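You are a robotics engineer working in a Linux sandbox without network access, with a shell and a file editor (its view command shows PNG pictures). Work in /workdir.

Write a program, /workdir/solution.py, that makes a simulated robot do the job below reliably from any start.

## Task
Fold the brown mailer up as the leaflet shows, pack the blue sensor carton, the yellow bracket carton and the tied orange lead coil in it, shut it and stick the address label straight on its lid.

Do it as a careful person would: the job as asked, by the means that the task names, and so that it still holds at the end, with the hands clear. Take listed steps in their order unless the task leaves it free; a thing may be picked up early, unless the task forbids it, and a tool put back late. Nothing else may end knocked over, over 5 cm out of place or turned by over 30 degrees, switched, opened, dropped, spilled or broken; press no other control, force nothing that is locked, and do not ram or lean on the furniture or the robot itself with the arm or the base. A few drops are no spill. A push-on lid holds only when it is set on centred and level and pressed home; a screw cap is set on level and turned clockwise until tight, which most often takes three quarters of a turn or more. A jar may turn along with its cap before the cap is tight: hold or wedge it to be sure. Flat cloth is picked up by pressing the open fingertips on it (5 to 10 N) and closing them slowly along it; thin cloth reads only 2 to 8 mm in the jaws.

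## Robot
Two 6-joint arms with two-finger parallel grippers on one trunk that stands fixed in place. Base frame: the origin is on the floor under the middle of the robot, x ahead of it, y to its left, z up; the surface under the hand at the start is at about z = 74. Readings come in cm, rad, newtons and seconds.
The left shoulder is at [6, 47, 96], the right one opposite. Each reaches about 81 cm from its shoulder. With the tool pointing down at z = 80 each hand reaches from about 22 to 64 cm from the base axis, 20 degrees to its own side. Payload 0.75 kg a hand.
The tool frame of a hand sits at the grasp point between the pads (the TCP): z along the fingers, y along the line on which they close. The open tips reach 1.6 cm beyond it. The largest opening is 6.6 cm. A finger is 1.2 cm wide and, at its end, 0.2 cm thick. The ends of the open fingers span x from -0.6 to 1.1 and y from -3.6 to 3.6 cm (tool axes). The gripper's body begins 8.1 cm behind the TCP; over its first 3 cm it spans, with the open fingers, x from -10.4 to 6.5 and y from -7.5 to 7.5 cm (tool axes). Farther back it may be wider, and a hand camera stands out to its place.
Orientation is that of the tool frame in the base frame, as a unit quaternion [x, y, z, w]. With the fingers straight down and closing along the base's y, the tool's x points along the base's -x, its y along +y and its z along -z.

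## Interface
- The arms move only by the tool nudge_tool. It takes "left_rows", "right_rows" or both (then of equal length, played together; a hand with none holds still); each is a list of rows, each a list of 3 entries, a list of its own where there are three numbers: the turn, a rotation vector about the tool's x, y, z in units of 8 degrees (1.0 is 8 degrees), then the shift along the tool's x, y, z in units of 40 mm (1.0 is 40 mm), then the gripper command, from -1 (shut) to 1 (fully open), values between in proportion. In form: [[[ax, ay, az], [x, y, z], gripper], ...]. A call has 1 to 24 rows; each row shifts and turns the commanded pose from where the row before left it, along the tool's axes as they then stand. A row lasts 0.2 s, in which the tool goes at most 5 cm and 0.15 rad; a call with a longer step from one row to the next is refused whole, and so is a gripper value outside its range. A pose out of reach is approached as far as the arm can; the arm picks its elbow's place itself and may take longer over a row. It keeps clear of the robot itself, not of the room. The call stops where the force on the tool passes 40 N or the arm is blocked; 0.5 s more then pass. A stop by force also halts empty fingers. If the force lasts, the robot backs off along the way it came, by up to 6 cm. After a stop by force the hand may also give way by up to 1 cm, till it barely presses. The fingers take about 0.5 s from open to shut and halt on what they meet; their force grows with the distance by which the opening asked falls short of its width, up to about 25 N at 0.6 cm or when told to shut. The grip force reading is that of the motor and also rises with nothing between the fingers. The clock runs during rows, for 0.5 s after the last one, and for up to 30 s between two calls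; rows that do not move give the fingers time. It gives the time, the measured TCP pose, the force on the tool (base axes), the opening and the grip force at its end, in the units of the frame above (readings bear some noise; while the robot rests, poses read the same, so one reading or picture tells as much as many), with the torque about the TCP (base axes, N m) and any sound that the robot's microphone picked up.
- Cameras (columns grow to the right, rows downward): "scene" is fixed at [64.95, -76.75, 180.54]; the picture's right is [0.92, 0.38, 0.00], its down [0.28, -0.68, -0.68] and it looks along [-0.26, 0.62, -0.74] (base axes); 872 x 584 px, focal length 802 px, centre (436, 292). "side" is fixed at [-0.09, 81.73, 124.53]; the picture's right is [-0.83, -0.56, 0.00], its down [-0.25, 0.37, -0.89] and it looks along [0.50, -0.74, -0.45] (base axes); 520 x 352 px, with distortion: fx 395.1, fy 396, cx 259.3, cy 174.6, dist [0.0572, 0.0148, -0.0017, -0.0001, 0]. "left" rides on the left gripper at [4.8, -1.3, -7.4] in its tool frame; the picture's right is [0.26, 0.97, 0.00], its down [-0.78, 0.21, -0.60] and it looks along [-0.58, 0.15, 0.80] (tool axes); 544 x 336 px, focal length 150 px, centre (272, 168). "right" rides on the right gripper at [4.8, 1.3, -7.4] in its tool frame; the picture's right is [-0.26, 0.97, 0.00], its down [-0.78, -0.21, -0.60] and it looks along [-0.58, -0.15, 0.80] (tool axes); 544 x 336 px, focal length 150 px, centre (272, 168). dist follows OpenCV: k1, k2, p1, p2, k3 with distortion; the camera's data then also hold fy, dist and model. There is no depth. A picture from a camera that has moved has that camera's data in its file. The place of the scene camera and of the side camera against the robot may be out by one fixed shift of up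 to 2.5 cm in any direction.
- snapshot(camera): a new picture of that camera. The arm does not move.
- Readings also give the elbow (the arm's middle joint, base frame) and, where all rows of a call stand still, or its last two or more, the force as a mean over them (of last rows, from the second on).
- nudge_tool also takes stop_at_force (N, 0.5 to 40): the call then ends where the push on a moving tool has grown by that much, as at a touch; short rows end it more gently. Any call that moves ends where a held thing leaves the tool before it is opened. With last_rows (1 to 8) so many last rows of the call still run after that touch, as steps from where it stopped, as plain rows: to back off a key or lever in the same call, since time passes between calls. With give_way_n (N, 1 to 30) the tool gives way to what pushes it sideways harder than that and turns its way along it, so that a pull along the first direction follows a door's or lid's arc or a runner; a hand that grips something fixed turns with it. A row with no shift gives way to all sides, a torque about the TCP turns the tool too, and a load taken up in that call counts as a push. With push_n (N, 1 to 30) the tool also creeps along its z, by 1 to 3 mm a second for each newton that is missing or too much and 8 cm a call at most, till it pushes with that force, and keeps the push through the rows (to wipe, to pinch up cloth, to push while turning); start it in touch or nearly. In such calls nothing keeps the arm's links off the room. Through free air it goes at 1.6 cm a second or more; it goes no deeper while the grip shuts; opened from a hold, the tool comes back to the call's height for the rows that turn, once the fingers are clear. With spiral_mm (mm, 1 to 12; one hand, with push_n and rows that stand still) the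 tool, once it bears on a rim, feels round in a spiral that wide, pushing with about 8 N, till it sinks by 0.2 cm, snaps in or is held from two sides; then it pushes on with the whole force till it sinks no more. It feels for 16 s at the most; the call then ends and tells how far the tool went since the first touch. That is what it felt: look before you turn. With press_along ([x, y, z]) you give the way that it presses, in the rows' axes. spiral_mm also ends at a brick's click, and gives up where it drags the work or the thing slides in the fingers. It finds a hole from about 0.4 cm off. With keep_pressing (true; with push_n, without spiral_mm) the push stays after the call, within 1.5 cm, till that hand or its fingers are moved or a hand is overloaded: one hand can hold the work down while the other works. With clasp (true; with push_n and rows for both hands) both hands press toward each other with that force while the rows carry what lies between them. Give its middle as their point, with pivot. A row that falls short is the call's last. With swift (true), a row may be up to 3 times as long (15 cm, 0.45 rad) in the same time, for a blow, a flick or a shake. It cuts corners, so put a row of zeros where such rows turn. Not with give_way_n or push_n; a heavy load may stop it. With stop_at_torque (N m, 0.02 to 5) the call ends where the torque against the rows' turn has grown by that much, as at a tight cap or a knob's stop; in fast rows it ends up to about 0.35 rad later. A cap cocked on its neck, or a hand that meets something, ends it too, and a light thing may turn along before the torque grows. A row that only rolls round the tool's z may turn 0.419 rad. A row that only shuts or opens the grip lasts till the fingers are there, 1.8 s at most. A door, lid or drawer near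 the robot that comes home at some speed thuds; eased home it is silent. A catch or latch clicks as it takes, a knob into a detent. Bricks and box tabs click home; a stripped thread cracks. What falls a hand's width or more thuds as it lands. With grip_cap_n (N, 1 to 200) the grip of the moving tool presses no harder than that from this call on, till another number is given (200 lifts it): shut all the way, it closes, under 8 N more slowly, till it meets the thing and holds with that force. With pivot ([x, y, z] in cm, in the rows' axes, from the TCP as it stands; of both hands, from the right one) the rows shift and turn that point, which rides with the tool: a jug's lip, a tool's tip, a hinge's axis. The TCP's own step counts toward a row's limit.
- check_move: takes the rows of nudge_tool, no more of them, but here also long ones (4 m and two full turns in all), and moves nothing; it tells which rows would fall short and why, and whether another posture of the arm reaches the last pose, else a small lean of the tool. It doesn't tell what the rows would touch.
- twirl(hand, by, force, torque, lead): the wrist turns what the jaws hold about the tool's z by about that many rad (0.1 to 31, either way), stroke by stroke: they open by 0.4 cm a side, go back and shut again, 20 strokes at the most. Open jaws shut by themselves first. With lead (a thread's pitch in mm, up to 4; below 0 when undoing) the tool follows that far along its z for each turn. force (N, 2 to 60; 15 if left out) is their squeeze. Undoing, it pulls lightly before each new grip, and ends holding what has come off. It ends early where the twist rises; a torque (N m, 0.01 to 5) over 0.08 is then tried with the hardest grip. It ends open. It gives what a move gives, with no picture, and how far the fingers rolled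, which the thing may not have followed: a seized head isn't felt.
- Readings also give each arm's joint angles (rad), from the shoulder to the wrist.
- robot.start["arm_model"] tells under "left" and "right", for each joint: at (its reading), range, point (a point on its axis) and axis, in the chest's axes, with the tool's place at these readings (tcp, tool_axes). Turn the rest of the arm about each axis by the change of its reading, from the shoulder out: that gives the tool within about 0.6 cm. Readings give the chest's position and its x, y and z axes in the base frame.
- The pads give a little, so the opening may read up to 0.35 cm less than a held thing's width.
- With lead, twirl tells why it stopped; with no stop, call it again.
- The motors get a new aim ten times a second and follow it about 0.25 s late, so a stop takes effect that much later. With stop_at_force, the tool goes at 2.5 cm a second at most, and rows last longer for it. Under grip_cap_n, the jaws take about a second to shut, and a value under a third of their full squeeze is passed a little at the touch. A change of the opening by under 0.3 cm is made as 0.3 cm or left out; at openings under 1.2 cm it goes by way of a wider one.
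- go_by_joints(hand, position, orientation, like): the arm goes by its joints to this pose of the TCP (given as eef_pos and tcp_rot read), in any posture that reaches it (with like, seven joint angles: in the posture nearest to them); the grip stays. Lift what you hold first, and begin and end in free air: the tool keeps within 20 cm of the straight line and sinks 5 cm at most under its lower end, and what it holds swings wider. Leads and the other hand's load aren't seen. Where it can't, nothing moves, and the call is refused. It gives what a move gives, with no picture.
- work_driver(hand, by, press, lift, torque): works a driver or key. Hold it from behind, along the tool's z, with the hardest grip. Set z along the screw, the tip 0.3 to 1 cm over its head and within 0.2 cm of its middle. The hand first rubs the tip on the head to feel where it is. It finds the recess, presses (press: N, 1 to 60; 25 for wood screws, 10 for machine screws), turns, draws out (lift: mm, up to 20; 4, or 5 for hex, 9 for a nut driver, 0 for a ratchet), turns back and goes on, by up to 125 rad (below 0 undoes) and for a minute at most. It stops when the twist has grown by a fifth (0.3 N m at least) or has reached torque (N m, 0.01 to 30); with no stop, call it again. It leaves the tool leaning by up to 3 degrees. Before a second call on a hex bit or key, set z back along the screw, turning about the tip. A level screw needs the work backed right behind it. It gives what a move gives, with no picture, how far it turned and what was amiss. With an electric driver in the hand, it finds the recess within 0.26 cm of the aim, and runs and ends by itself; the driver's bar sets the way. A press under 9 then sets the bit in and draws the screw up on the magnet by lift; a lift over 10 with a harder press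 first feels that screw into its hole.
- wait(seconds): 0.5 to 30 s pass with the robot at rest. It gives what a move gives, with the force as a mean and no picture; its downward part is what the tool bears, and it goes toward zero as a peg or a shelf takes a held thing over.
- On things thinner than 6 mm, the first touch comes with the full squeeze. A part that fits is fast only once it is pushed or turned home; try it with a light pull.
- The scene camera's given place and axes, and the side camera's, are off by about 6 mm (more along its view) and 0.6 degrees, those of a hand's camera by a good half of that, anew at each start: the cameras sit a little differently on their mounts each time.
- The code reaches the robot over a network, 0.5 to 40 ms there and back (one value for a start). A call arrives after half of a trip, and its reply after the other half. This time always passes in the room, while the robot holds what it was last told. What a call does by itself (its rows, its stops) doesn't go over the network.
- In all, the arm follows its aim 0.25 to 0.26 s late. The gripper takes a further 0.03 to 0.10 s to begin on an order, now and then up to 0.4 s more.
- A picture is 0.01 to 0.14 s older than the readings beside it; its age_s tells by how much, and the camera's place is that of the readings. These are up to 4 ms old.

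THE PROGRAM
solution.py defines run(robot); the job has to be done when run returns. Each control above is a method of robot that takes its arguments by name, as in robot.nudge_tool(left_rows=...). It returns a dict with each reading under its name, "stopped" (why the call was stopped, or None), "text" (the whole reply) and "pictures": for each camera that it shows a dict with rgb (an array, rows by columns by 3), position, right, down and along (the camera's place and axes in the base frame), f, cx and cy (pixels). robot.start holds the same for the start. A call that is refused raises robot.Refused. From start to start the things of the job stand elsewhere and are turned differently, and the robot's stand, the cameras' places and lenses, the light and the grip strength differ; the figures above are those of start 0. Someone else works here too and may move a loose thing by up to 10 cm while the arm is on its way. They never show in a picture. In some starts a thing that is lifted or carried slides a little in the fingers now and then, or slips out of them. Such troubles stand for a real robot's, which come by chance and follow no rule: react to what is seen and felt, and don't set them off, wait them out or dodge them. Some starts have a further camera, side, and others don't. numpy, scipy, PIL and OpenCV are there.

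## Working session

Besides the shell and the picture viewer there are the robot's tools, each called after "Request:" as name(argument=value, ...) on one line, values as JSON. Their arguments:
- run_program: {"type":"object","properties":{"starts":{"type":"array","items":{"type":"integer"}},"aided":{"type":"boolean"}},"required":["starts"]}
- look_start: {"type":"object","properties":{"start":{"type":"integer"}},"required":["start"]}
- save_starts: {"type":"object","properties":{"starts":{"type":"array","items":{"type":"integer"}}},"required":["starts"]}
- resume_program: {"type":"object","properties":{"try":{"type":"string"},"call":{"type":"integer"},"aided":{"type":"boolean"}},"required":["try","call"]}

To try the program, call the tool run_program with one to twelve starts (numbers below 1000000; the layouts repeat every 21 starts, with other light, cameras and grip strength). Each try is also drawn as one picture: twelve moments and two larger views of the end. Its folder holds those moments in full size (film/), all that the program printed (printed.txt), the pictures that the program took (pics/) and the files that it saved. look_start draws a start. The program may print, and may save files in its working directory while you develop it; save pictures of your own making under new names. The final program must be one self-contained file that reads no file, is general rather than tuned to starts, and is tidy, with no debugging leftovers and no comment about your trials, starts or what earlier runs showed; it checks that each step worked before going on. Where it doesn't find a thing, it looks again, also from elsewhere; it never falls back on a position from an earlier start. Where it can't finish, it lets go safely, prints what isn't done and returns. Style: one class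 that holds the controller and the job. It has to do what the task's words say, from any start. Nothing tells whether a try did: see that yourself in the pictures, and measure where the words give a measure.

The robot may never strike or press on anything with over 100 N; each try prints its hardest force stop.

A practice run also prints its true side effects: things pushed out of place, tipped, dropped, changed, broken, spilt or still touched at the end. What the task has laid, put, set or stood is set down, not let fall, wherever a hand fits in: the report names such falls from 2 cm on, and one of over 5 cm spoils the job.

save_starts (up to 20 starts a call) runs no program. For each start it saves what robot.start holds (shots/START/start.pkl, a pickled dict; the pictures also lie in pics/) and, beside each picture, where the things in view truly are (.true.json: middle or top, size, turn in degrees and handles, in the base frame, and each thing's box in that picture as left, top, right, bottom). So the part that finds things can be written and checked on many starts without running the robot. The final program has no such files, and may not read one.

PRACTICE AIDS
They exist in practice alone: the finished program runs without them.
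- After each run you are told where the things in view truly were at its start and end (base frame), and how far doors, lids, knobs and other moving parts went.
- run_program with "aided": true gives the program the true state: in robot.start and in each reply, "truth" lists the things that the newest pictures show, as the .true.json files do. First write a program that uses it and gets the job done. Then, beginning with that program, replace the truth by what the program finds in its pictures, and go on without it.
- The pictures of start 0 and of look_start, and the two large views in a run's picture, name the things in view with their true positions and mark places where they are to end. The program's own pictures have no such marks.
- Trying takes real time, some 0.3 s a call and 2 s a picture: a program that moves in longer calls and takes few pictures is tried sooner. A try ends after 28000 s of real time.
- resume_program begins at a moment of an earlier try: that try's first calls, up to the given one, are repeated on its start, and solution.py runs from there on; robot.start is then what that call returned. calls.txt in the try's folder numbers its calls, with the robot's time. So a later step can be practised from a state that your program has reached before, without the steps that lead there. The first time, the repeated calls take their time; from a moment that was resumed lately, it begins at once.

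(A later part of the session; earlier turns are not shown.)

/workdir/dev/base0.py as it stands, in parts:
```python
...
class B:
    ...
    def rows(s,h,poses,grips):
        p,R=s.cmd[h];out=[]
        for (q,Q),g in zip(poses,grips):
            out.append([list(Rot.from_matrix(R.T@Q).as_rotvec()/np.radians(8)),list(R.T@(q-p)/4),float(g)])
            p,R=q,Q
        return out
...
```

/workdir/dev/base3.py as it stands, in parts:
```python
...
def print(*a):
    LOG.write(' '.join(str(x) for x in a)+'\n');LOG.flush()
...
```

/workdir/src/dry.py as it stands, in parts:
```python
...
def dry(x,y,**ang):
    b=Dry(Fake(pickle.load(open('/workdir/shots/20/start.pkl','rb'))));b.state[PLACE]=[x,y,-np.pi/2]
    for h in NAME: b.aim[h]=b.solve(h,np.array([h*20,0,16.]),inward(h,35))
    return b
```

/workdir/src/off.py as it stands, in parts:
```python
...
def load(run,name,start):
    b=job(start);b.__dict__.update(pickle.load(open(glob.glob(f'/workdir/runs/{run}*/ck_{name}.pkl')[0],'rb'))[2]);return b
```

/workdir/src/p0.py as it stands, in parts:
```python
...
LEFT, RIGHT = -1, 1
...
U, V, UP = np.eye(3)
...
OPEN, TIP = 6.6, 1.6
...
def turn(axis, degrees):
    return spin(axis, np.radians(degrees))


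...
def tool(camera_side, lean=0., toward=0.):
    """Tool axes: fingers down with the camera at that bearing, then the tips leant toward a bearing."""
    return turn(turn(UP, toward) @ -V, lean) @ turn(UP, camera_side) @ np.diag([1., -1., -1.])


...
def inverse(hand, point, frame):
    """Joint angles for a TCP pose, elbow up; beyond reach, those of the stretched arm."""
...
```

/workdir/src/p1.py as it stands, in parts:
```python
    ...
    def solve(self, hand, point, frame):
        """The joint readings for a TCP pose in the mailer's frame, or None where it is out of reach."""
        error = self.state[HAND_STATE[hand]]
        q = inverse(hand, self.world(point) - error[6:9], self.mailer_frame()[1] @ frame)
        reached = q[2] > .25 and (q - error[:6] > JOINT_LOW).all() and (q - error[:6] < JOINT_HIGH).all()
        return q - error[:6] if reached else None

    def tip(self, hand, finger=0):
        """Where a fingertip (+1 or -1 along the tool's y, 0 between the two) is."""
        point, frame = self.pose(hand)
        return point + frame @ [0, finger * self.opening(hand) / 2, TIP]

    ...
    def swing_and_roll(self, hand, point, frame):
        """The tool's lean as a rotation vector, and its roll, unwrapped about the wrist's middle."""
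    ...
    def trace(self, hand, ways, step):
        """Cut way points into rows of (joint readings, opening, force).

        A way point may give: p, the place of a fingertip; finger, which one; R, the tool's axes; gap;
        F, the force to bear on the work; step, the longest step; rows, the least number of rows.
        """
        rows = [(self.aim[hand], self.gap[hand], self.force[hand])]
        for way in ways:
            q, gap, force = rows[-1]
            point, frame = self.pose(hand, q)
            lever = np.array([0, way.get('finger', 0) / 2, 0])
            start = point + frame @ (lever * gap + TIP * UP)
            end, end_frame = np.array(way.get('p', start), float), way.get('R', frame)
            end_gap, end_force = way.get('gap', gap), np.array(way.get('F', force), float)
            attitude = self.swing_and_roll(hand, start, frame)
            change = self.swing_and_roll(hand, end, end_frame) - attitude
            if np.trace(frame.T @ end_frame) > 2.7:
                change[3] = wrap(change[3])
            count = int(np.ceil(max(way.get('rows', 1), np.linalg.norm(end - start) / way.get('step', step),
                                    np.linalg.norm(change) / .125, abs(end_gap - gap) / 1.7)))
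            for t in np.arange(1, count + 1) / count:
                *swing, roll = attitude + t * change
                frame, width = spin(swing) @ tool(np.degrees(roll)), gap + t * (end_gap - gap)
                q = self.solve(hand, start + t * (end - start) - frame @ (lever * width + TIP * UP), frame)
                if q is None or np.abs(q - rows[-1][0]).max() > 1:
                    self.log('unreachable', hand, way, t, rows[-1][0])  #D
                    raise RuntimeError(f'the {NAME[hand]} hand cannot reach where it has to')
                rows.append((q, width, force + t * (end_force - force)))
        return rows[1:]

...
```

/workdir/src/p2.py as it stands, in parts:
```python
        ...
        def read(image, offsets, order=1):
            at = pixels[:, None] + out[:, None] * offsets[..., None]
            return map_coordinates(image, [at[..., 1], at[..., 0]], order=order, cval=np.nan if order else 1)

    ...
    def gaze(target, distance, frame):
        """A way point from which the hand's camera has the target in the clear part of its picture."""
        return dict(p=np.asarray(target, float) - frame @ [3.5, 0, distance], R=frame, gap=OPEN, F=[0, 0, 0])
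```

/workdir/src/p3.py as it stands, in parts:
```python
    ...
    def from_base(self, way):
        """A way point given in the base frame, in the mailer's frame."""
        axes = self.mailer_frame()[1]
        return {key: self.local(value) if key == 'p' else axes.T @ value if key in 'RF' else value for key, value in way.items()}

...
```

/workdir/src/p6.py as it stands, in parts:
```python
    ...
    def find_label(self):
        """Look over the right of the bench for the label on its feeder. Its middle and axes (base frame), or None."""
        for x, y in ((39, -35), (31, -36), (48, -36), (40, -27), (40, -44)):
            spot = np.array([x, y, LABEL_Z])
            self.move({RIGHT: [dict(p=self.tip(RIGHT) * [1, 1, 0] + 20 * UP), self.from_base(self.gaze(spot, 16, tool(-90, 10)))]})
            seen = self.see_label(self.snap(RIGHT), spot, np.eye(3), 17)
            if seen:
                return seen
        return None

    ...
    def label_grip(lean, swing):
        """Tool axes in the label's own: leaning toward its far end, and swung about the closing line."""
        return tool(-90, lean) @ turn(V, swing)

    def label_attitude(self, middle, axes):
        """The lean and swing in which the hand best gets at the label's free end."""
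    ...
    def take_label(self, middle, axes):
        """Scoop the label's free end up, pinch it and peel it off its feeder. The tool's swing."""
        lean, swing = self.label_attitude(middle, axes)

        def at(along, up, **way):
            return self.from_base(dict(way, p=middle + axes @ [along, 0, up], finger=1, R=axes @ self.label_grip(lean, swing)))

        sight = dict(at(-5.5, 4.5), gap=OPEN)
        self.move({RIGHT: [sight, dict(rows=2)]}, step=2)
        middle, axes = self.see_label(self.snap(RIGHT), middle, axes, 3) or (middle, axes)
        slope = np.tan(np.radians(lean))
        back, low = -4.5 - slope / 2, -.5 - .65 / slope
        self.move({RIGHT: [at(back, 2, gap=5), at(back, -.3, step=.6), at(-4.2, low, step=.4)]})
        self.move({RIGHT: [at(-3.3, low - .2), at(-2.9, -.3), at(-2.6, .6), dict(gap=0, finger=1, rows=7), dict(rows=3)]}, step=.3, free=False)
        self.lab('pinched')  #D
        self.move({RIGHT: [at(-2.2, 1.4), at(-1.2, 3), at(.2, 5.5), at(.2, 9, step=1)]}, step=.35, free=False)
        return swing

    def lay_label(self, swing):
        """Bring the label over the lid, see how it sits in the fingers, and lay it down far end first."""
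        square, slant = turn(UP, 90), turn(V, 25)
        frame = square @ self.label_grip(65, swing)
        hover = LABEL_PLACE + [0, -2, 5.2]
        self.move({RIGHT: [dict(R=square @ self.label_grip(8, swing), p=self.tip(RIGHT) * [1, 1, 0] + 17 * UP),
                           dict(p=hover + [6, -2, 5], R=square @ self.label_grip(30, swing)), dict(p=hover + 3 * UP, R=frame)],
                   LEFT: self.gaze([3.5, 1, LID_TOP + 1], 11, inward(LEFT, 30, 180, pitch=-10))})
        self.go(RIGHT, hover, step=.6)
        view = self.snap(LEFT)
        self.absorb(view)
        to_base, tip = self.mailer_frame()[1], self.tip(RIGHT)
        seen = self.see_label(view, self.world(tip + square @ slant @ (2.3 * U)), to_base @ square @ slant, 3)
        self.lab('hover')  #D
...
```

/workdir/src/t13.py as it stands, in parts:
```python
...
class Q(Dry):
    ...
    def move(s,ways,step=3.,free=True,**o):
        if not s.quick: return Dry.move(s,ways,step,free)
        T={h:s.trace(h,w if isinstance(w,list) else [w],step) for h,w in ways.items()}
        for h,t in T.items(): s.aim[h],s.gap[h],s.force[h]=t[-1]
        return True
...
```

```bash
cd /workdir/src; cat p7.py p8.py
```

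```text
    # ------------------------------------------------------------------ goods

    def find_goods(self, *names):
        """Look over the bench from one place after another until these things are found."""
        missing = list(names)
        for x, y in ((46, 36), (46, 46), (54, 30), (46, 58), (40, 16), (36, 0)):
            self.rise(LEFT, height=10)
            self.move({LEFT: [dict(p=self.tip(LEFT) * [1, 1, 0] + 24 * UP), self.from_base(self.gaze([x, y, BENCH_Z], 24, tool(90)))]}, step=4)
            self.views.append(self.snap(LEFT))
            seen = {name: self.see_goods(self.views[-1], name) for name in missing}
            self.goods.update({name: pose for name, pose in seen.items() if pose})
            missing = [name for name in missing if not seen[name]]
            self.told(*names)  #D
            if not missing:
                return
        raise RuntimeError(f'the {missing[0]} is nowhere to be seen')

    def choose_grip(self, name, any_grip):
        """How best to take a thing: its own axes, and the tool's in them. None if it is out of reach."""
        (middle, axes), (length, width, _), options = self.goods[name], GOODS[name][0], []
        attitudes = [(14, 0)] + [(pitch, lean) for lean in (0, -12, 12, -22, 22) for pitch in (0, 28, -14, -28)] * any_grip
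        for bearing in range(0, 360, 180 if length > width else 20):
            for pitch, lean in attitudes:
                own, grip = axes @ turn(UP, bearing), inward(LEFT, lean, 90, pitch=pitch)
                frame = own @ grip
                spot = middle + own @ GOODS[name][1][0] - TIP * frame[:, 2]
                postures = [self.solve(LEFT, self.local(spot + up * UP), self.mailer_frame()[1].T @ frame) for up in (0, 9)]
                if all(q is not None and q[1] < 1.1 and q[2] > .45 and q[4] > .3 and abs(q[5]) < 2.65 for q in postures):
                    options.append((np.linalg.norm(middle - 14 * frame[:, 0] - FREE) + abs(pitch - 14) / 4 + abs(lean), own, grip))
        return min(options, key=lambda option: option[0])[1:] if options else None

    def ferry(self, p, frame, height, carrying=False):
        """Take the left hand across the bench to above p (base frame), turning it where there is room."""
        self.settle(LEFT)
        start, end, level = self.world(self.tip(LEFT)), np.array(p, float), BENCH_Z + height
        ways = [dict(p=start), dict(p=start + .6 * (FREE - start)), dict(p=end + .5 * (FREE - end), R=frame), dict(p=end)]
        for way in ways:
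            way['p'][2] = level
        return self.move({LEFT: [self.from_base(way) for way in ways]}, step=2.5, carrying=carrying)

    def pick(self, name, any_grip):
        """Take a thing after a close look at it. The tool's axes in its own, or None if the jaws are empty."""
        (length, width, _), (point, gap, _), _ = GOODS[name]
        for _ in range(3):
            choice, expected = self.choose_grip(name, any_grip), self.goods[name][0]
            if not choice:
                return None
            planned, grip = choice
            self.ferry(expected + planned @ point, planned @ grip, 9)
            self.go(LEFT, self.tip(LEFT) * [1, 1, 0] + 5 * UP, gap=OPEN, step=1)
            seen = self.see_goods(self.snap(LEFT), name)
            if not seen:
                return None
            middle, axes = self.goods[name] = seen
            own = planned if length == width else axes @ turn(UP, 180 * (axes[:, 0] @ planned[:, 0] < 0))
            self.told(name)  #D
            if np.linalg.norm(middle - expected) < 3 and own[:, 0] @ planned[:, 0] > .95:
                break
        spot = self.local(middle + own @ point) * [1, 1, 0]
        self.go(LEFT, spot + 3 * UP, self.mailer_frame()[1].T @ own @ grip, gap=gap, step=.7)
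        self.go(LEFT, spot + (spot - self.tip(LEFT)) * [.5, .5, 0] + .5 * UP, step=.7)
        self.move({LEFT: [dict(gap=0, rows=5), dict(rows=2)]}, free=False)
        self.rep('gripped', LEFT)  #D
        if self.opening(LEFT) > .4:
            return grip
        self.let_go(LEFT, gap, 9)
        return None

    def set_down(self, name, spot, slide=0.):
        """Lower the carried thing until the fingertips are at that spot, let it go, and see where it lies."""
        if self.opening(LEFT) > .3:
            beside = spot + slide * U
            for up in (4, 2.5, .3):
                self.move({LEFT: dict(p=beside + up * UP, step=.8)}, free=up > 2, carrying=True)
                self.rep('lower', LEFT)  #D
            self.move({LEFT: dict(p=spot + (beside - self.tip(LEFT)) * [.6, .6, 0], step=.4, rows=2)}, free=False, carrying=True)
            self.rep('set down', LEFT)  #D
            self.peek('', 'left');self.told(name)  #D
        tip, frame = self.tip(LEFT), self.pose(LEFT)[1]
        self.move({LEFT: [dict(gap=GOODS[name][1][2], rows=4), dict(rows=1), dict(p=tip - 3 * frame[:, 2], step=1)]}, free=False)
        self.go(LEFT, (tip - 8 * frame[:, 2]) * [1, 1, 0] + 9 * UP, gap=OPEN)
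        seen = self.see_goods(self.snap(LEFT), name)
        if seen:
            self.goods[name] = seen
            self.told(name)  #D
        else:
            self.find_goods(name)

    def park(self, name):
        """Move a thing to a clear spot on the left of the bench."""
        bench, card, white = self.plan(self.views)
        clear = cv2.distanceTransform(self.cleaned(bench > card + white, 7, cv2.MORPH_CLOSE).astype('u1'), cv2.DIST_L2, 3) * CELL
        for other, (middle, _) in self.goods.items():
            clear = np.minimum(clear, np.linalg.norm(PLAN - middle, axis=2) - 4 + 99 * (other == name))
        x, y = PLAN[..., 0], PLAN[..., 1]
        merit = 10 * np.minimum(clear, 6.5) - np.abs(x - self.goods[name][0][0]) / 4 - y - 999 * ((y < 48) | (y > 66) | (np.abs(x - 44) > 11))
        spot, own = PLAN.reshape(-1, 3)[merit.argmax()], turn(UP, -20)
        grip = self.pick(name, True)
        if grip is None:
            self.find_goods(name)
        else:
            spot = spot + own @ GOODS[name][1][0]
            self.ferry(spot, own @ grip, 4, True)
            self.set_down(name, self.local(spot) + .5 * UP)

    def in_mailer(self, name):
        return (np.abs(self.local(self.goods[name][0])[:2]) < (7, 4)).all()

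    def pack(self, name):
        """Put a thing in its place in the mailer."""
        u, v, slide, lean = GOODS[name][2]
        for _ in range(5):
            if not self.choose_grip(name, False):
                self.park(name)
            elif self.pick(name, False) is None:
                self.find_goods(name)
            else:
                spot = [u, v, CARD + .5 - lean / 40] + GOODS[name][1][0]
                if self.ferry(self.world(spot + slide * U), self.mailer_frame()[1] @ inward(LEFT, lean, 90, pitch=14), 8.5, True):
                    self.expect(shift=.4, yaw=1.5)
                    self.look(LEFT)
                self.set_down(name, spot, slide)
            if self.in_mailer(name):
                return
        raise RuntimeError(f'the {name} did not get into the mailer')

    # ------------------------------------------------------------------ the job

    def gaze_both(self, middle, u, v, distance, side, lean):
        """Bring each hand's camera to bear on a spot on its own side of a place (base frame)."""
        self.move({hand: self.from_base(self.gaze(middle + SQUARE @ [hand * u, v, 0], distance, SQUARE @ inward(hand, lean, side)))
                   for hand in NAME})

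    def rest(self, hand):
        """Take a hand up and out to its own side."""
        self.move({hand: [dict(p=self.tip(hand) * [1, 1, 0] + max(self.tip(hand)[2], 16) * UP, F=[0, 0, 0]),
                          self.from_base(dict(p=[34, 3 - hand * 24, BENCH_Z + 20], R=SQUARE @ inward(hand, 20), gap=OPEN))]})

    def locate_blank(self, views):
        """Find the flat blank anywhere on the bench: in these views or, failing that, in new ones."""
        for y in (0, 8, -8, None):
            found = self.find_blank(views)
            if found:
                self.state[PLACE] = found
                self.expect(shift=2.5, yaw=4)
                return
            if y is not None:
                self.gaze_both(np.array([36, y, BENCH_Z]), 15, 0, 26, -90, 5)
                views = [self.snap(hand) for hand in NAME]
        raise RuntimeError('the blank is nowhere to be seen')

    def survey(self):
        """Find the blank, learn from it where the hands truly are, and find the goods."""
        self.views = [self.prepare(hand, dict(self.last['pictures'][NAME[hand]])) for hand in NAME]
        self.measure_bench(self.views)
        self.locate_blank(self.views)
        for posture in ((15, 0, 24, -90, 5), (15, 3, 20, 0, 10), (13, 0, 20, 90, 5), (15, -3, 22, 0, 15), (6, 3, 16, -90, 25), (2, -5, 20, -90, 45)):
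            self.gaze_both(np.clip(self.world(5 * V), [36, -5, 0], [max(self.leaflet - 24, 37), 8, 99]), *posture)
            views = [self.snap(hand) for hand in NAME]
            for view in views:
                self.sight_fingertips(view)
                if not self.absorb(view):
                    self.locate_blank(views)
                    self.absorb(view)
            self.views += views
        self.measure_bench(self.views[2:])
        self.log('bench', self.bench_edge, self.leaflet)  #D
        self.rest(RIGHT)
        self.find_goods(*GOODS)

    def overview(self, flat=False):
        """Look at the mailer with both hands; where it is not as expected, search more widely."""
        for attempt in range(3):
            self.gaze_both(self.world(4 * V * flat + 2 * UP), 9, -4 - 2 * flat, 15 + 5 * attempt, -90, 40)
            views = [self.snap(hand) for hand in NAME]
            if sum([self.absorb(view) for view in views]) > (attempt < 1):
                return
            if flat:
                self.locate_blank(views)
            else:
                self.expect(shift=1 + 3 * attempt, yaw=3 + 6 * attempt)
        raise RuntimeError('the mailer is not where it should be')

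    def starting_x(self):
        return np.clip(min(self.leaflet - 28.5, self.bench_edge + 13), 30, 36.3)

    def working_x(self):
        return np.clip(self.bench_edge + 10, 41, 43.5)

    def clear_bench(self):
        """Move the goods out of the way of the folding, and to where they can be taken for packing."""
        pivots = np.array([self.world(4 * V)[:2], [self.working_x() + 4, 6], [self.starting_x() + 4, 9]])
        for name in sorted(GOODS, key=lambda name: -self.goods[name][0][1]) * 3:
            place = self.goods[name][0][:2]
            in_the_way = np.linalg.norm(pivots - place, axis=1).min() < 29.5 or abs(place[0] - self.working_x()) < 10 and place[1] < 46
            if in_the_way or not self.choose_grip(name, False):
                self.park(name)

    def place_blank(self):
        """Drag the blank square to the robot, its lid just short of the leaflet."""
        goal = np.array([self.starting_x(), 9, -np.pi / 2])
        for _ in range(8):
            self.overview(flat=True)
            miss = goal - self.state[PLACE]
            if np.abs(miss[:2]).max() < 1.2 and abs(wrap(miss[2])) < .07:
                self.state[PLACE[2]] = goal[2] - wrap(miss[2])
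                return
            self.drag(*goal[:2])
        raise RuntimeError('the blank would not slide to its place')

    def raise_wall(self, end):
        """Stand the back (+1) or the front (-1) wall up."""
        wall, ear = WALL[end], WALL[end] + ' ear'
        for _ in range(4):
            frame = inward(RIGHT, 0, 90, pitch=10 * (self.state[PLACE[0]] > 37))
            self.go(RIGHT, [9, -2, 12], frame, gap=OPEN)
            self.hold(RIGHT, 5.6, -1.5, frame, OPEN)
            self.expect(shift=.2, yaw=1)
            self.inspect(LEFT, [-10, 5 * end, 0])
            angle = self.pinch_ear(end)
            if angle:
                self.crank_wall(end, angle, self.working_x(), 6)
                self.expect({wall: 85, (ear, LEFT): -25, (ear, RIGHT): -12}, 10, shift=.7, yaw=3)
                self.expect({'lid': 0}, 3)
            else:
                self.let_go(LEFT)
                self.expect({(ear, LEFT): 15}, 15, shift=.5, yaw=2)
            self.rise(RIGHT, height=13)
            self.overview()
            self.peek()  #D
            if self.angle(wall) > 70:
                return
            if self.angle(wall) > 15:
                break
        raise RuntimeError(f'the {wall} wall does not stand')

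    def fold_ears(self, hand):
        """Fold both ears of a side in, while the other hand holds the other side's flap down."""
        frame = inward(-hand, 12, 180)
        self.go(-hand, [-hand * 19, -2, 12], frame, gap=OPEN)
        self.hold(-hand, -hand * 18.5, 0, frame, OPEN)
        for end, wall in WALL.items():
            self.fold_ear(hand, end)
            self.peek('after')  #D
            self.expect({(wall + ' ear', hand): 82}, 8, shift=.3, yaw=1)
        self.expect({name: self.angle(name) - 3 for name in WALL.values()}, 5)
        self.rise(-hand)
        self.overview()

    def take_front(self, hand):
        for _ in range(3):
            if self.pinch_front(hand):
                return
            self.let_go(hand)
            self.expect({'front': self.angle('front')}, 6, shift=1, yaw=3)
            self.overview()
        raise RuntimeError('the front wall could not be gripped')

    def lock_side(self, hand):
        """Roll a side wall over its ears and lock it, while the other hand holds the mailer by its front wall."""
        self.take_front(-hand)
        if hand == RIGHT:
            self.slide(-hand, self.working_x() - 1, 11.3)
        self.expect({'front': 89}, 2, shift=.5, yaw=2)
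        if hand == LEFT:
            self.nudge_back(hand)
        self.inspect(hand, [hand * 11, -3, 2])
        self.get_under(hand, 21.3 if hand == LEFT else 9.5)
        if not self.roll_wall(hand):
            raise RuntimeError(f'the {NAME[hand]} wall did not lock')
        self.expect({('outer', hand): 90, ('ridge', hand): 80, ('inner', hand): 99, ('front ear', hand): 90, ('back ear', hand): 90}, .5)
        if hand == RIGHT:
            self.rest(hand)
            self.slide(-hand, 39.5, 2.5)
        self.let_go(-hand)
        self.expect({'back': 88}, 3, shift=.5, yaw=1.5)
        self.overview()

    def pack_goods(self):
        self.packing = True
        self.rest(RIGHT)
        for name in GOODS:
            self.pack(name)
        self.ferry(FREE, SQUARE @ inward(LEFT, 10, 180), 14)

    def shut(self):
        """Crease the tuck, put the wings in, and shut the lid with the tuck inside the front wall."""
        self.expect({'lid': 0}, 2, shift=.5, yaw=2)
        self.gaze_both(self.world(7 * UP), 7, -2, 15, -90, 45)
        self.look(*NAME)
        if not self.crease_tuck(LEFT):
            raise RuntimeError('the tuck could not be gripped')
        self.expect({'tuck': 46}, 6, shift=.3, yaw=1)
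        self.go(LEFT, [-16, 0, 24], inward(LEFT, 25, 0))
        self.ck('creased')  #D
        if not self.enter_wings():
            raise RuntimeError('the wings could not be gripped')
        self.expect({'lid': 50, 'tuck': 38}, 6, shift=.8, yaw=3)
        self.inspect(LEFT, [-4, -2, 8], 40, 13)
        self.ck('wings')  #D
        self.close_lid(LEFT)
        self.go(RIGHT, [20, -3, 16], inward(RIGHT, 20))
        self.expect({'lid': 72, 'tuck': 100}, 4, shift=.8, yaw=3)
        self.inspect(LEFT, [-4, -2, 6], 45, 15)
        self.peek()  #D
        home = self.press_lid(LEFT)
        self.expect({'lid': 90}, 5, shift=.5, yaw=2)
        self.expect({'tuck': 89}, 1)
        self.inspect(LEFT, [-4, -2, 6], 45, 15)
        self.peek()  #D
        if not home or self.lid_angle() < 83:
            raise RuntimeError('the lid is not shut')

    def stick_label(self):
        """Take the label off its feeder, stick it on the lid, and check that it sits straight."""
        for _ in range(3):
            seen = self.find_label()
            if not seen:
                raise RuntimeError('the label is not on its feeder')
            self.lab('found')  #D
            swing = self.take_label(*seen)
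            self.ck('label')  #D
            if self.lay_label(swing):
                break
        else:
            raise RuntimeError('the label could not be peeled off')
        self.rub_label()
        self.move({LEFT: self.gaze(LABEL_PLACE, 12, inward(LEFT, 25))})
        view, axes = self.snap(LEFT), self.mailer_frame()[1] @ turn(UP, 90)
        self.absorb(view)
        seen = self.see_label(view, self.world(LABEL_PLACE), axes, 3)
        self.lab('end')  #D
        if not seen or abs(seen[1][:, 0] @ axes[:, 1]) > .1:
            raise RuntimeError('the label is not seen straight on the lid')

    def steps(self):
        return (('find the blank and the goods', self.survey), ('move the goods aside', self.clear_bench),
                ('lay the blank square', self.place_blank),
                ('raise the back wall', lambda: self.raise_wall(1)), ('raise the front wall', lambda: self.raise_wall(-1)),
                ('fold the left ears in', lambda: self.fold_ears(LEFT)), ('fold the right ears in', lambda: self.fold_ears(RIGHT)),
                ('lock the left wall', lambda: self.lock_side(LEFT)), ('lock the right wall', lambda: self.lock_side(RIGHT)),
                ('pack the goods', self.pack_goods), ('shut the lid', self.shut), ('stick the label on', self.stick_label))
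```

```bash
cd /workdir/src; cat dev.py xj.py mk.py t13.py dry.py off.py; cat ../L; cat ../sheet.py; ls ../runs | tail -5
```

```text
    # dev harness
    def log(self,*a):
        with open('log.txt','a') as f: f.write(' '.join(str(x) for x in a)+'\n')
    def heard(self):
        s=[v for k,v in self.last.items() if 'sound' in k or 'hear' in k]
        if s: self.log('   SOUND',self.robot.n,s)
    def short(self,n): return n if isinstance(n,str) else n[0].replace('front ','f').replace('back ','b')+'LR'[n[1]>0]
    def true_state(self):
        th={t['name']:t for t in self.robot.truth};m=th.get('brown mailer');ang={}
        for n in CREASE:
            k=n if isinstance(n,str) else NAME[n[1]]+' '+n[0]
            k=k.replace('outer','outer wall').replace('inner','inner wall').replace('ridge','wall top').replace('wing','lid wing').replace('tuck','tuck flap')
            if k in('front','back'):k+=' wall'
            if 'brown mailer '+k in th: ang[n]=th['brown mailer '+k]['now']
        return m,ang
    def tell(self,tag=''):
        m,ang=self.true_state()
        if m: self.log(f' #{self.robot.n} pic{self.robot.pics} {tag} TRUE',m['centre'][:2],m['yaw'],'tilt %s'%m['tilt'] if m['tilt'] else '',' '.join(f'{self.short(n)}={a:.0f}' for n,a in ang.items() if abs(a)>1.5 and not(getattr(self,"quiet",0) and n not in("lid","tuck") and n[0]!="wing")))
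    def peek(self,tag='',cam='scene'):
        self.robot.snapshot(camera=cam)
        if getattr(self,'quiet',0):
            T={t['name']:t for t in self.robot.truth}
            for c in('left','right'):
                if not all('brown mailer '+k in T for k in('lid','tuck flap','left lid wing','right lid wing')):
                    self.robot.snapshot(camera=c);T.update({t['name']:t for t in self.robot.truth})
            self.robot.truth=list(T.values())
        self.tell(tag)
    def seen(self,view,state,miss,fits):
        m,ang=self.true_state();im=cv2.resize(np.ascontiguousarray(view['rgb'][...,::-1]),None,fx=2,fy=2,interpolation=cv2.INTER_CUBIC)
        for P,c in zip(self.dbg,((0,0,255),(0,255,0))):
            for p in P: cv2.circle(im,tuple(int(x) for x in np.clip(p*2+1,-99,2000)),1,c,-1)
        os.makedirs('fit',exist_ok=True);cv2.imwrite('fit/%03d.jpg'%self.robot.pics,im)
        e=state[PLACE]*[1,1,180/np.pi]
        self.log(f' look pic{self.robot.pics} {NAME[view["hand"]][0]}','ok' if fits else 'BAD',len(miss),'%.2f'%(np.median(np.abs(miss)) if len(miss) else 9),e.round(1),('err %s'%(e-[*m['centre'][:2],m['yaw']]).round(1)) if m else '',
            ' '.join(f'{self.short(n)}={np.degrees(state[i]):.0f}'+(f'({ang[n]:.0f})' if n in ang else '') for n,i in CREASE.items() if abs(state[i])>.06 or abs(ang.get(n,0))>3))
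    def rep(self,tag,*hands,finger=0):
        for h in hands:
            self.log(f'  {self.robot.n} t={self.last["time"]:.0f} {tag} {NAME[h][0]} tip',self.tip(h,finger).round(1),'err',(self.pose(h)[0]-self.pose(h,self.aim[h])[0]).round(1),'F',self.felt(h).round(0),'gap',self.opening(h),self.last[NAME[h]+'_finger_force'])
    def cheat(self):
        m,ang=self.true_state();self.state[PLACE]=[*m['centre'][:2],np.radians(m['yaw'])]
    def ck(self,name):
        d={k:v for k,v in self.__dict__.items() if k not in('robot','last','dbg','views','tips')};d['views']=[];d['tips']=[]
        pickle.dump((self.robot.n,self.robot.pics,d),open(f'ck_{name}.pkl','wb'));self.log('== ck',name,self.robot.n,'t=%.0f'%self.last['time'])

import os,pickle,base64,zlib,traceback
np.set_printoptions(precision=2,suppress=True,linewidth=200)
class Rec:
    def __init__(s,r):
        s._r=r;s.start=r.start;s.Refused=r.Refused;s._f=open('rec.pkl','wb');s.n=0;s.pics=0;s.truth=r.start.get('truth',[])
    def __getattr__(s,n):
        def f(**kw):
            out=getattr(s._r,n)(**kw);s.n+=1
            if out.get('pictures'): s.pics+=1;s.truth=out.get('truth',[])
            pickle.dump((s.n,n,kw,{k:v for k,v in out.items() if k!='pictures'}),s._f);s._f.flush();return out
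        return f
def run(robot):
    r=Rec(robot)
    if RESUME:
        b=MailerJob.__new__(MailerJob);r.n,r.pics,d=pickle.loads(zlib.decompress(base64.b64decode(RESUME)));b.clicks=0;b.packing=False;b.slack={};b.__dict__.update(d);b.robot=r
        b.last=robot.start if 'left_eef_pos' in robot.start else r.wait(seconds=.5)
    else: b=MailerJob(r)
    try: experiment(b)
    except Exception: b.log('EXC',*[l.strip() for l in traceback.format_exc().split('\n') if 'File' in l or 'Error' in l or 'Refused' in l][1:])
    b.log('end t=%.0f calls %d'%(b.last['time'],r.n))
def told(b,*names):
    for n in names:
        t=[t for t in b.robot.truth if n in t['name']]
        if n in b.goods:
            m,a=b.goods[n];b.log('  goods',b.robot.n,'pic',b.robot.pics,n[:6],m[:2].round(1),getattr(b,'fits',''),*(('err',(m-t[0]['centre'])[:2].round(1),round((np.degrees(np.arctan2(a[1,0],a[0,0]))-t[0]['yaw'])%180-90),'z',t[0]['centre'][2],'tilt',t[0]['tilt'],'loc',b.local(t[0]['centre'])[:2].round(1)) if t else ()))
def lab(b,tag='',cams=()):
    for c in cams: b.robot.snapshot(camera=c)
    t=[t for t in b.robot.truth if t['name']=='address label']
    b.log(' ',b.robot.n,'label',tag,[[v for k,v in x.items() if k not in('name','box','size')] for x in t],'F',b.felt(RIGHT).round(),'gap',b.opening(RIGHT),'err',(b.pose(RIGHT)[0]-b.pose(RIGHT,b.aim[RIGHT])[0]).round(1))
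MailerJob.told=told;MailerJob.lab=lab
def experiment(b,upto=UPTO):
    for i,(what,step) in list(enumerate(b.steps()))[getattr(b,'stage',0):upto]:
        b.log('##',i,what);b.quiet=i>9;step();b.stage=i+1;b.ck('s%d'%(i+1))
    if upto>11:
        for h in NAME: b.rest(h)
        b.log('DONE')
# mk.py exp.py[:upto] [run_prefix ckname]
import sys,glob,base64,zlib,pickle
src=''.join(open(f).read() for f in sorted(glob.glob('/workdir/src/p[0-9].py')))+open('/workdir/src/dev.py').read()
res='';x,_,upto=sys.argv[1].partition(':')
if len(sys.argv)>2:
    f=glob.glob(f'/workdir/runs/{sys.argv[2]}*/ck_{sys.argv[3]}.pkl')[0];raw=open(f,'rb').read();res=base64.b64encode(zlib.compress(raw)).decode();print(f,'call',pickle.loads(raw)[0],len(res))
open('/workdir/solution.py','w').write(src+f'RESUME={res!r}\nUPTO={upto or 12}\n'+open(x).read())
compile(open('/workdir/solution.py').read(),'s','exec')
exec(open('/workdir/src/dry.py').read())
def truth(s):
    T={}
    for f in glob.glob(f'/workdir/shots/{s}/pics/*.true.json'):
        d=json.load(open(f));T.update({t['name']:t for t in d['things']})
    return T
class Q(Dry):
    quick=True
    def snap(s,h): return s.v0[h>0]
    def absorb(s,v): return True
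    def sight_fingertips(s,v): pass
    def told(s,*a): pass
    def lab(s,*a): pass
    def rep(s,*a,**k): pass
    def measure_bench(s,v): MailerJob.measure_bench(s,s.v0)
    def plan(s,v): return MailerJob.plan(s,s.v0)
    def see_goods(s,v,n): return s.G[n]
    def find_blank(s,v): m=s.T['brown mailer'];return [*m['centre'][:2],np.radians(m['yaw'])]
    def opening(s,h): return s.gap.get(h,6.6) or (3.5 if s.carry else .18)
    carry=0
    def pick(s,n,a):
        s.carry=1;g=MailerJob.pick(s,n,a);s.grip=g;return g
    def set_down(s,n,spot,slide=0):
        own=s.mailer_frame()[1]@s.pose(LEFT)[1]@s.grip.T;s.G[n]=(s.world(spot)-own@GOODS[n][1][0],own);s.out.append(n[0]+str(s.G[n][0][:2].round().astype(int)));MailerJob.set_down(s,n,spot,slide);s.carry=0
    def label_attitude(s,*a): r=MailerJob.label_attitude(s,*a);s.out.append(str(r));return r
    def drag(s,*a): s.out.append('drag');MailerJob.drag(s,*a)
    def pinch_ear(s,e): MailerJob.pinch_ear(s,e);return 78 if e>0 else 88
    def roll_wall(s,h): MailerJob.roll_wall(s,h);return True
    def press_lid(s,h): MailerJob.press_lid(s,h);return True
    def see_label(s,v,near,axes,w):
        if abs(near[2]-LABEL_Z)<.01: t=s.T['address label'];return np.array(t['centre']),turn(UP,t['yaw']+90)
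        return near,axes
    def move(s,ways,step=3.,free=True,**o):
        if not s.quick: return Dry.move(s,ways,step,free)
        T={h:s.trace(h,w if isinstance(w,list) else [w],step) for h,w in ways.items()}
        for h,t in T.items(): s.aim[h],s.gap[h],s.force[h]=t[-1]
        return True
a,z=map(int,sys.argv[2].split('-')) if len(sys.argv)>2 else (99,99)
for s in eval(sys.argv[1]):
    b=Q(Fake(pickle.load(open(f'/workdir/shots/{s}/start.pkl','rb'))));b.T=truth(s);b.out=[]
    b.v0=[b.prepare(h,dict(b.last['pictures'][NAME[h]])) for h in NAME]
    b.G={n:(np.array(t['centre']),turn(UP,t['yaw']-90)) for n in GOODS for k,t in b.T.items() if n in k}
    for i,(w,f) in enumerate(b.steps()):
        b.quick=not a<=i<=z
        try: f()
        except RuntimeError as e: b.out.append('FAIL '+w+' '+' '.join(re.findall(r'line \d+, in (\w+)',traceback.format_exc())[1:])+str(e));break
    print(s,b.bench_edge,round(b.leaflet),*b.out)
exec(open('/workdir/src/off.py').read())
import sys
from scipy.spatial import cKDTree
def box(x,y,s): 
    g=[np.linspace(a,b,int((b-a)/.8)+2) for a,b in(x,y,s)];P=np.array(np.meshgrid(*g)).reshape(3,-1).T;P[:,2]=1.6-P[:,2];return P
def hull(h,g):
    H=dict(rail=box((-2.2,3),(-7.5,7.5),(8.8,11.3)),cam=box((3,6.3),(h*1.3-2,h*1.3+2),(8.5,12.5)),d405=np.vstack([box((-11.5,-6.5),(-2.3,2.3),(11.2,15.5)),box((-6.5,-2),(-1.5,1.5),(11.2,14))]),wrist=box((-3,3),(-3,3),(11.3,24)))
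    H['finger']=np.vstack([box((-.3-.33*t,.85+.26*t),(g/2+.087*t,g/2+.2+.49*t),(s,s+.01))*[1,k,1] for k in(-1,1) for s in np.arange(0,8.8,.7) for t in[min(s,6.7)]])
    return H
class Dry(MailerJob):
    skip=()
    def log(s,*a):
        if str(a[0])=='unreachable': print(a[0],a[1],a[2].get('p'),a[3],np.degrees(a[4]).round())
    def peek(s,*a): pass
    def ck(s,n): pass
    def true_state(s): return dict(centre=[0,0],yaw=0,tilt=0),{}
    def look(s,*h): return len(h)
    def joints(s,h): return s.aim[h] if h in s.aim else MailerJob.joints(s,h)
    def opening(s,h): return max(s.gap.get(h,6.6),.18)
    def land(s,h,p,finger=0): s.go(h,p,finger=finger)
    def cloud(s,h,q,g):
        p,R=s.pose(h,q);return {k:s.world(p+v@R.T) for k,v in hull(h,g).items()}
    def move(s,ways,step=3.,free=True,**o):
        T={h:s.trace(h,w if isinstance(w,list) else [w],step) for h,w in ways.items()};N=max(map(len,T.values()));worst={}
        pts={}
        for n,(F,sh) in s.panels(s.state).items():
            O=np.array(PANELS[n][3],'f4');G=np.mgrid[O[:,0].min():O[:,0].max()+.01:.4,O[:,1].min():O[:,1].max()+.01:.4].reshape(2,-1).T
            G=G[[cv2.pointPolygonTest(O,(float(a),float(b)),False)>=0 for a,b in G]] if n not in CACHE else CACHE[n];CACHE[n]=G;pts[n]=cKDTree(G@F[:,:2].T+sh)
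        def w(k,d): worst[k]=min(worst.get(k,9),d)
        for i in range(N):
            C={h:s.cloud(h,*(T[h][((i+1)*len(T[h])-1)//N][:2] if h in T else (s.aim[h],s.gap[h]))) for h in NAME}
            for h in T:
                q=T[h][((i+1)*len(T[h])-1)//N][0];mg=np.minimum(q-JOINT_LOW,JOINT_HIGH-q);w((NAME[h][0],'limit%d'%(mg.argmin()+1)),mg.min()*5);other=cKDTree(np.vstack(list(C[-h].values())))
                for k,P in C[h].items():
                    w((NAME[h][0],k,'hand'),other.query(P,distance_upper_bound=3)[0].min()-.5)
                    w((NAME[h][0],k,'plate'),np.maximum(P[:,0]-17.6,P[:,2]-83.3).min())
                    w((NAME[h][0],k,'block'),np.maximum(P[:,1]+25,P[:,2]-81.8).min())
                    if k!='finger': w((NAME[h][0],k,'table'),P[:,2].min()-74.3)
                    for n,t in pts.items():
                        if k!='finger' or (free and n not in('floor',) and t.data[:,2].max()>75): w((NAME[h][0],k,s.short(n)),t.query(P,distance_upper_bound=3)[0].min()-.4)
        for h,t in T.items(): s.aim[h],s.gap[h],s.force[h]=t[-1]
        bad={' '.join(k):round(float(d),1) for k,d in worst.items() if d<.6}
        f=sys._getframe(1);names=[]
        while f and len(names)<3 and f.f_code.co_name!='<module>': names.append(f'{f.f_code.co_name}:{f.f_lineno}');f=f.f_back
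        if bad and not names[0].startswith(('go','land','rise')): print('<'.join(names),bad)
        return True
CACHE={}
def dry(x,y,**ang):
    b=Dry(Fake(pickle.load(open('/workdir/shots/20/start.pkl','rb'))));b.state[PLACE]=[x,y,-np.pi/2]
    for h in NAME: b.aim[h]=b.solve(h,np.array([h*20,0,16.]),inward(h,35))
    return b
import os,json,glob
os.chdir('/tmp');exec(open('/workdir/solution.py').read())
class Fake:
    def __init__(s,start): s.start=start;s.truth=[];s.n=0;s.pics=0
    def wait(s,**k): return s.start
    def snapshot(s,**k): return s.start
def job(s): return MailerJob(Fake(pickle.load(open(f'/workdir/shots/{s}/start.pkl','rb'))))
def pic(run,n):
    f=[x for x in sorted(glob.glob(f'/workdir/runs/{run}*/pics/*.png')) if '/000_' not in x][n-1];j=json.load(open(f[:-4]+'.json'));j['rgb']=cv2.imread(f)[...,::-1];return (-1 if 'left' in f else 1),j
def load(run,name,start):
    b=job(start);b.__dict__.update(pickle.load(open(glob.glob(f'/workdir/runs/{run}*/ck_{name}.pkl')[0],'rb'))[2]);return b
#!/bin/bash
d=$(ls -d /workdir/runs/* | tail -1); echo $d; cat $d/log.txt | cut -c1-${1:-170}
import sys,glob,cv2,numpy as np
# sheet.py run cam cols scale [crop x0,y0,x1,y1 | -] [from to]
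import os
if os.path.exists('/workdir/v/s.png'): os.remove('/workdir/v/s.png')
run,cam,cols,sc=sys.argv[1],sys.argv[2],int(sys.argv[3]),float(sys.argv[4])
d=sorted(glob.glob(f'/workdir/runs/*'))[-1] if run=='last' else glob.glob(f'/workdir/runs/{run}*')[0]
fs=[f for f in sorted(glob.glob(d+'/pics/*.png')) if any(f.endswith('_'+c+'.png') for c in cam.split(','))]
num=lambda f:int(f.split('/')[-1].split('_')[0])
fs.sort(key=num)
if len(sys.argv)>6:
    if sys.argv[6][0]=='-': fs=fs[int(sys.argv[6]):int(sys.argv[7]) if len(sys.argv)>7 else None]
    elif ',' in sys.argv[6]: fs=[f for f in fs if num(f) in map(int,sys.argv[6].split(','))]
    else: fs=[f for f in fs if int(sys.argv[6])<=num(f)<=(int(sys.argv[7]) if len(sys.argv)>7 else 1e9)]
else: fs=[f for f in fs if num(f)>0]
ims=[]
for f in fs:
    im=cv2.imread(f)
    if len(sys.argv)>5 and sys.argv[5]!='-':
        x0,y0,x1,y1=map(int,sys.argv[5].split(','));im=im[y0:y1,x0:x1]
    im=cv2.resize(im,None,fx=sc,fy=sc,interpolation=cv2.INTER_AREA if sc<1 else cv2.INTER_CUBIC)
    if ims and im.shape!=ims[0].shape: im=cv2.resize(im,ims[0].shape[1::-1],interpolation=cv2.INTER_AREA)
    im=(255*(im/255.)**0.8).astype('u1')
    cv2.putText(im,f.split('/')[-1][:-4],(3,13),0,.45,(0,255,255),1);ims.append(im)
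while len(ims)%cols: ims.append(ims[0]*0)
cv2.imwrite('/workdir/v/s.png',np.vstack([np.hstack(ims[i:i+cols]) for i in range(0,len(ims),cols)]))
print(d,len(fs))
065_start20
066_start20
067_start20
068_start20
069_start20
```

```bash
cd /workdir/src; python3 mk.py xj.py; cat > /tmp/t15.py <<'E'
exec(open('/workdir/src/dry.py').read())
def truth(s):
    T={}
    for f in glob.glob(f'/workdir/shots/{s}/pics/*.true.json'):
        d=json.load(open(f));T.update({t['name']:t for t in d['things']})
    return T
for s in range(21):
    t=truth(s)['address label'];m,a=np.array(t['centre']),turn(UP,t['yaw']+90)
    b=dry(39,3);lean,swing=b.label_attitude(m,a);F=a@b.label_grip(lean,swing)
    def q(al,up,F=F,g=6.6): return np.degrees(inverse(RIGHT,m+a@[al,0,up]-F@[0,g/2,TIP],F)).round().astype(int)
    print(s,m[:2],t['yaw'],lean,swing,q(-5.5,4.5),q(-3.3,-1,g=5),q(.2,9,g=0))
E
python3 /tmp/t15.py
```

```text
0 [ 43.2 -31.8] -99.0 55 0 [ 49   3 142 -92  44  46] [  46   17  141 -109   45   65] [ 42   3 137 -92  40  38]
1 [ 41.4 -35.2] -76.0 55 15 [  41   -5  154 -110   39   44] [  39   14  152 -129   47   67] [  37   -4  147 -107   35   36]
2 [ 30.8 -34.5] -102.0 37 0 [ 60 -17 152 -53  46  20] [ 55  -1 154 -75  35  44] [ 51 -19 147 -50  45   7]
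3 [ 34.9 -35.6] -73.0 43 8 [ 39 -22 160 -80  23   7] [  37    0  161 -130   28   59] [ 35 -20 152 -68  22  -9]
4 [ 31.3 -39.9] -71.0 31 15 [ 37 -29 160 -47  33 -31] [ 35  -8 162 -90  23  15] [ 33 -27 152 -40  36 -42]
5 [ 47.  -37.1] -84.0 55 15 [  34    3  144 -107   39   40] [  32   18  141 -122   43   59] [  30    4  136 -102   35   31]
6 [ 48.7 -37.6] -74.0 43 15 [ 22   1 137 -90  19   4] [  22   15  136 -122   22   38] [ 21   3 129 -71  20 -15]
7 [ 51.3 -37.9] -57.0 55 0 [ -5   7 136 109  32 134] [ -3  20 134 126  37 115] [ -1   8 129 103  28 144]
8 [ 46.5 -34.1] -91.0 55 8 [ 40   4 141 -99  40  41] [  37   19  139 -115   43   60] [ 35   5 134 -96  36  32]
9 [ 42.  -32.5] -91.0 55 0 [  45   -3  150 -105   38   50] [  42   14  148 -126   43   73] [  39   -2  143 -104   33   42]
10 [ 50.1 -38.3] -68.0 28 -8 [   2    8  120   33   32 -137] [   3   18  120   44   24 -149] [   4    9  112   27   38 -129]
11 [ 42.8 -32.4] -125.0 55 0 [ 54  14 124 -66  64  43] [ 51  25 125 -73  59  54] [ 48  12 123 -68  61  37]
12 [ 50.2 -33.3] -85.0 55 8 [  33    7  137 -110   32   42] [  31   21  134 -127   37   60] [  30    9  129 -104   29   31]
13 [ 40.5 -38.4] -60.0 55 -8 [-14  -6 155 100  43 135] [-11  13 153 120  47 110] [ -7  -6 148  99  37 143]
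14 [ 42.  -38.3] -86.0 55 15 [  41   -3  152 -100   44   42] [  38   15  150 -118   48   64] [ 35  -3 145 -99  39  33]
15 [ 33.6 -33. ] -97.0 46 0 [ 61 -12 153 -71  45  34] [ 56   5 154 -95  40  61] [ 52 -13 148 -69  41  22]
16 [ 38.4 -39.5] -104.0 55 0 [ 47  -9 157 -93  46  50] [  42   11  156 -115   49   76] [ 37  -9 152 -95  40  42]
17 [ 49.5 -32.8] -90.0 55 8 [  38    8  135 -100   38   38] [  35   21  133 -115   40   56] [ 33   9 127 -95  34  28]
18 [ 36.6 -39.4] -57.0 55 -8 [-24 -11 159  89  49 135] [-19  11 159 111  51 107] [-14 -11 154  91  43 143]
19 [ 42.8 -34. ] -102.0 55 0 [ 47   1 144 -92  45  46] [  44   16  143 -109   46   67] [ 40   1 139 -92  40  38]
20 [ 27.2 -33.1] -118.0 34 8 [ 68  -4 138 -37  65  30] [ 64   7 141 -44  52  39] [ 61  -8 136 -37  66  21]
```

```bash
cd /workdir/src; python3 - <<'E'
import re
s=open('p1.py').read()
s=s.replace("""        F, the force to bear on the work; step, the longest step; rows, the least number of rows.
""","""        F, the force to bear on the work; step, the longest step; rows, the least number of rows;
        sweep, to go straight in the joints' space instead of the room's.
""")
s=s.replace("""            attitude = self.swing_and_roll(hand, start, frame)
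""","""            goal = self.solve(hand, end - end_frame @ (lever * end_gap + TIP * UP), end_frame)
            if way.get('sweep') and goal is not None:
                count = 1 + int(np.abs((goal - q) * [1.5, 1.5, 1.5, 1, 1, 1]).sum() / .18)
                rows += [(q + t * (goal - q), end_gap, end_force) for t in np.arange(1, count + 1) / count]
                continue
            attitude = self.swing_and_roll(hand, start, frame)
""")
open('p1.py','w').write(s)
s=open('p6.py').read()
s=s.replace("""        sight = dict(at(-5.5, 4.5), gap=OPEN)
        self.move({RIGHT: [sight, dict(rows=2)]}, step=2)
""","""        self.move({RIGHT: [at(-5.5, 9, gap=OPEN, sweep=True), at(-5.5, 4.5), dict(rows=2)]}, step=1.3)
""")
s=s.replace("p=self.tip(RIGHT) * [1, 1, 0] + 17 * UP),","p=self.tip(RIGHT) * [1, 1, 0] + 19 * UP, sweep=True),")
s=s.replace("self.from_base(self.gaze(spot, 16, tool(-90, 10)))]})","self.from_base(dict(self.gaze(spot, 16, tool(-90, 10)), sweep=True))]})")
open('p6.py','w').write(s)
E
python3 mk.py xj.py; time python3 t13.py "range(21)"; python3 t13.py "[7,13,18,4,20,10]" 11-11
```

```text
0 21.0 62 o[42 48] drag drag drag b[40  8] y[41  3] o[39 -2] (55, 0)
1 19.5 64 b[41 48] o[55 48] y[48 56] drag b[40  8] y[41  3] o[39 -2] (55, 15)
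2 17.5 64 y[38 49] b[41 59] o[33 66] drag b[40  8] y[41  3] o[39 -2] (37, 0)
3 21.5 63 b[44 48] y[33 48] o[48 58] drag drag b[40  8] y[41  3] o[39 -2] (43, 8)
4 19.5 66 o[42 48] b[33 54] y[49 56] drag drag b[40  8] y[41  3] o[39 -2] (31, 15)
5 26.5 72 y[44 48] o[34 48] drag drag b[40  8] y[41  3] o[39 -2] (55, 15)
6 19.0 68 o[36 48] b[42 56] y[33 60] drag b[40  8] y[41  3] o[39 -2] (43, 15)
7 22.5 68 b[45 48] y[34 48] o[47 58] drag b[40  8] y[41  3] o[39 -2] (55, 0)
8 27.5 72 b[36 48] y[40 58] o[46 48] drag drag drag b[40  8] y[41  3] o[39 -2] (55, 8)
9 21.5 64 o[33 48] y[44 48] b[38 57] drag b[40  8] y[41  3] o[39 -2] (55, 0)
10 20.0 66 y[42 48] o[33 54] drag drag drag b[40  8] y[41  3] o[39 -2] (28, -8)
11 22.0 73 y[35 48] o[44 52] drag drag b[40  8] y[41  3] o[39 -2] (55, 0)
12 27.0 76 b[36 48] y[46 52] o[37 59] drag b[40  8] y[41  3] o[39 -2] (55, 8)
13 17.5 63 y[35 48] b[43 55] drag b[40  8] y[41  3] o[39 -2] (55, -8)
14 18.4 68 o[40 48] y[44 58] drag b[40  8] y[41  3] o[39 -2] (55, 15)
15 18.5 59 b[33 48] y[54 48] drag b[40  8] y[41  3] o[39 -2] (46, 0)
16 21.5 71 o[40 48] y[33 56] b[42 62] drag drag b[40  8] y[41  3] o[39 -2] (55, 0)
17 22.5 67 y[45 48] o[34 48] drag b[40  8] y[41  3] o[39 -2] (55, 8)
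18 20.0 67 o[44 48] y[33 48] b[38 57] drag drag b[40  8] y[41  3] o[39 -2] (55, -8)
19 28.0 73 b[40 48] y[43 58] o[34 55] drag drag drag b[40  8] y[41  3] o[39 -2] (55, 0)
20 22.8 66 b[36 48] y[46 48] drag b[40  8] y[41  3] o[39 -2] (34, 8)
move:34<take_label:1111<stick_label:1485 {'r rail block': -0.3, 'r finger block': -1.4}
move:34<take_label:1112<stick_label:1485 {'r rail block': -0.8, 'r finger block': -1.6}
move:34<take_label:1114<stick_label:1485 {'r rail block': -0.5, 'r finger block': 0.4}
move:34<lay_label:1142<stick_label:1487 {'l finger lid': -0.1}
move:34<go:357<land:20 {'l finger lid': -0.3}
move:34<rise:618<lay_label:1152 {'l finger lid': -0.3}
move:34<rise:618<rub_label:1163 {'l finger lid': 0.2}
7 22.5 68 b[45 48] y[34 48] o[47 58] drag b[40  8] y[41  3] o[39 -2] (55, 0)
move:34<take_label:1111<stick_label:1485 {'r rail block': -0.6, 'r finger block': -1.5}
move:34<take_label:1112<stick_label:1485 {'r rail block': -1.1, 'r finger block': -1.7}
move:34<take_label:1114<stick_label:1485 {'r rail block': -0.8, 'r finger block': 0.3}
move:34<lay_label:1142<stick_label:1487 {'l finger lid': -0.1}
move:34<go:357<land:20 {'l finger lid': -0.3}
move:34<rise:618<lay_label:1152 {'l finger lid': -0.3}
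move:34<rise:618<rub_label:1163 {'l finger lid': 0.2}
13 17.5 63 y[35 48] b[43 55] drag b[40  8] y[41  3] o[39 -2] (55, -8)
move:34<take_label:1111<stick_label:1485 {'r rail block': -0.6, 'r finger block': -1.5}
move:34<take_label:1112<stick_label:1485 {'r rail block': -1.1, 'r finger block': -1.7}
move:34<take_label:1114<stick_label:1485 {'r rail block': -0.8, 'r finger block': 0.3}
move:34<lay_label:1142<stick_label:1487 {'l finger lid': -0.1}
move:34<go:357<land:20 {'l finger lid': -0.3}
move:34<rise:618<lay_label:1152 {'l finger lid': -0.3}
move:34<rise:618<rub_label:1163 {'l finger lid': 0.2}
18 20.0 67 o[44 48] y[33 48] b[38 57] drag drag b[40  8] y[41  3] o[39 -2] (55, -8)
move:34<take_label:1111<stick_label:1485 {'r finger block': -2.1}
move:34<take_label:1112<stick_label:1485 {'r finger block': -2.3}
move:34<take_label:1114<stick_label:1485 {'r finger block': 0.4}
move:34<lay_label:1142<stick_label:1487 {'l finger lid': -0.1}
move:34<go:357<land:20 {'l finger lid': -0.3}
move:34<lay_label:1147<stick_label:1487 {'r finger hand': -0.3}
move:34<go:357<lay_label:1150 {'r finger hand': -0.1}
move:34<rise:618<lay_label:1152 {'l finger lid': -0.3}
move:34<rise:618<rub_label:1163 {'l finger lid': 0.2}
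4 19.5 66 o[42 48] b[33 54] y[49 56] drag drag b[40  8] y[41  3] o[39 -2] (31, 15)
move:34<take_label:1111<stick_label:1485 {'r finger plate': 0.1, 'r finger block': -1.9}
move:34<take_label:1112<stick_label:1485 {'r finger plate': 0.2, 'r finger block': -2.1}
move:34<take_label:1114<stick_label:1485 {'r finger block': 0.4}
move:34<lay_label:1142<stick_label:1487 {'l finger lid': -0.1}
move:34<go:357<land:20 {'l finger lid': -0.3}
move:34<lay_label:1147<stick_label:1487 {'r finger hand': -0.0}
move:34<go:357<lay_label:1150 {'r finger hand': 0.2}
move:34<rise:618<lay_label:1152 {'l finger lid': -0.3}
move:34<rise:618<rub_label:1163 {'l finger lid': 0.2}
20 22.8 66 b[36 48] y[46 48] drag b[40  8] y[41  3] o[39 -2] (34, 8)
move:34<take_label:1111<stick_label:1485 {'r finger block': -2.2}
move:34<take_label:1112<stick_label:1485 {'r finger block': -2.4}
move:34<take_label:1114<stick_label:1485 {'r finger block': 0.4}
move:34<lay_label:1142<stick_label:1487 {'l finger lid': -0.1}
move:34<go:357<land:20 {'l finger lid': -0.3}
move:34<rise:618<lay_label:1152 {'l finger lid': -0.3}
move:34<rise:618<rub_label:1163 {'l finger lid': 0.2}
10 20.0 66 y[42 48] o[33 54] drag drag drag b[40  8] y[41  3] o[39 -2] (28, -8)
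real	0m20.369s
user	0m20.130s
sys	0m0.084s
```

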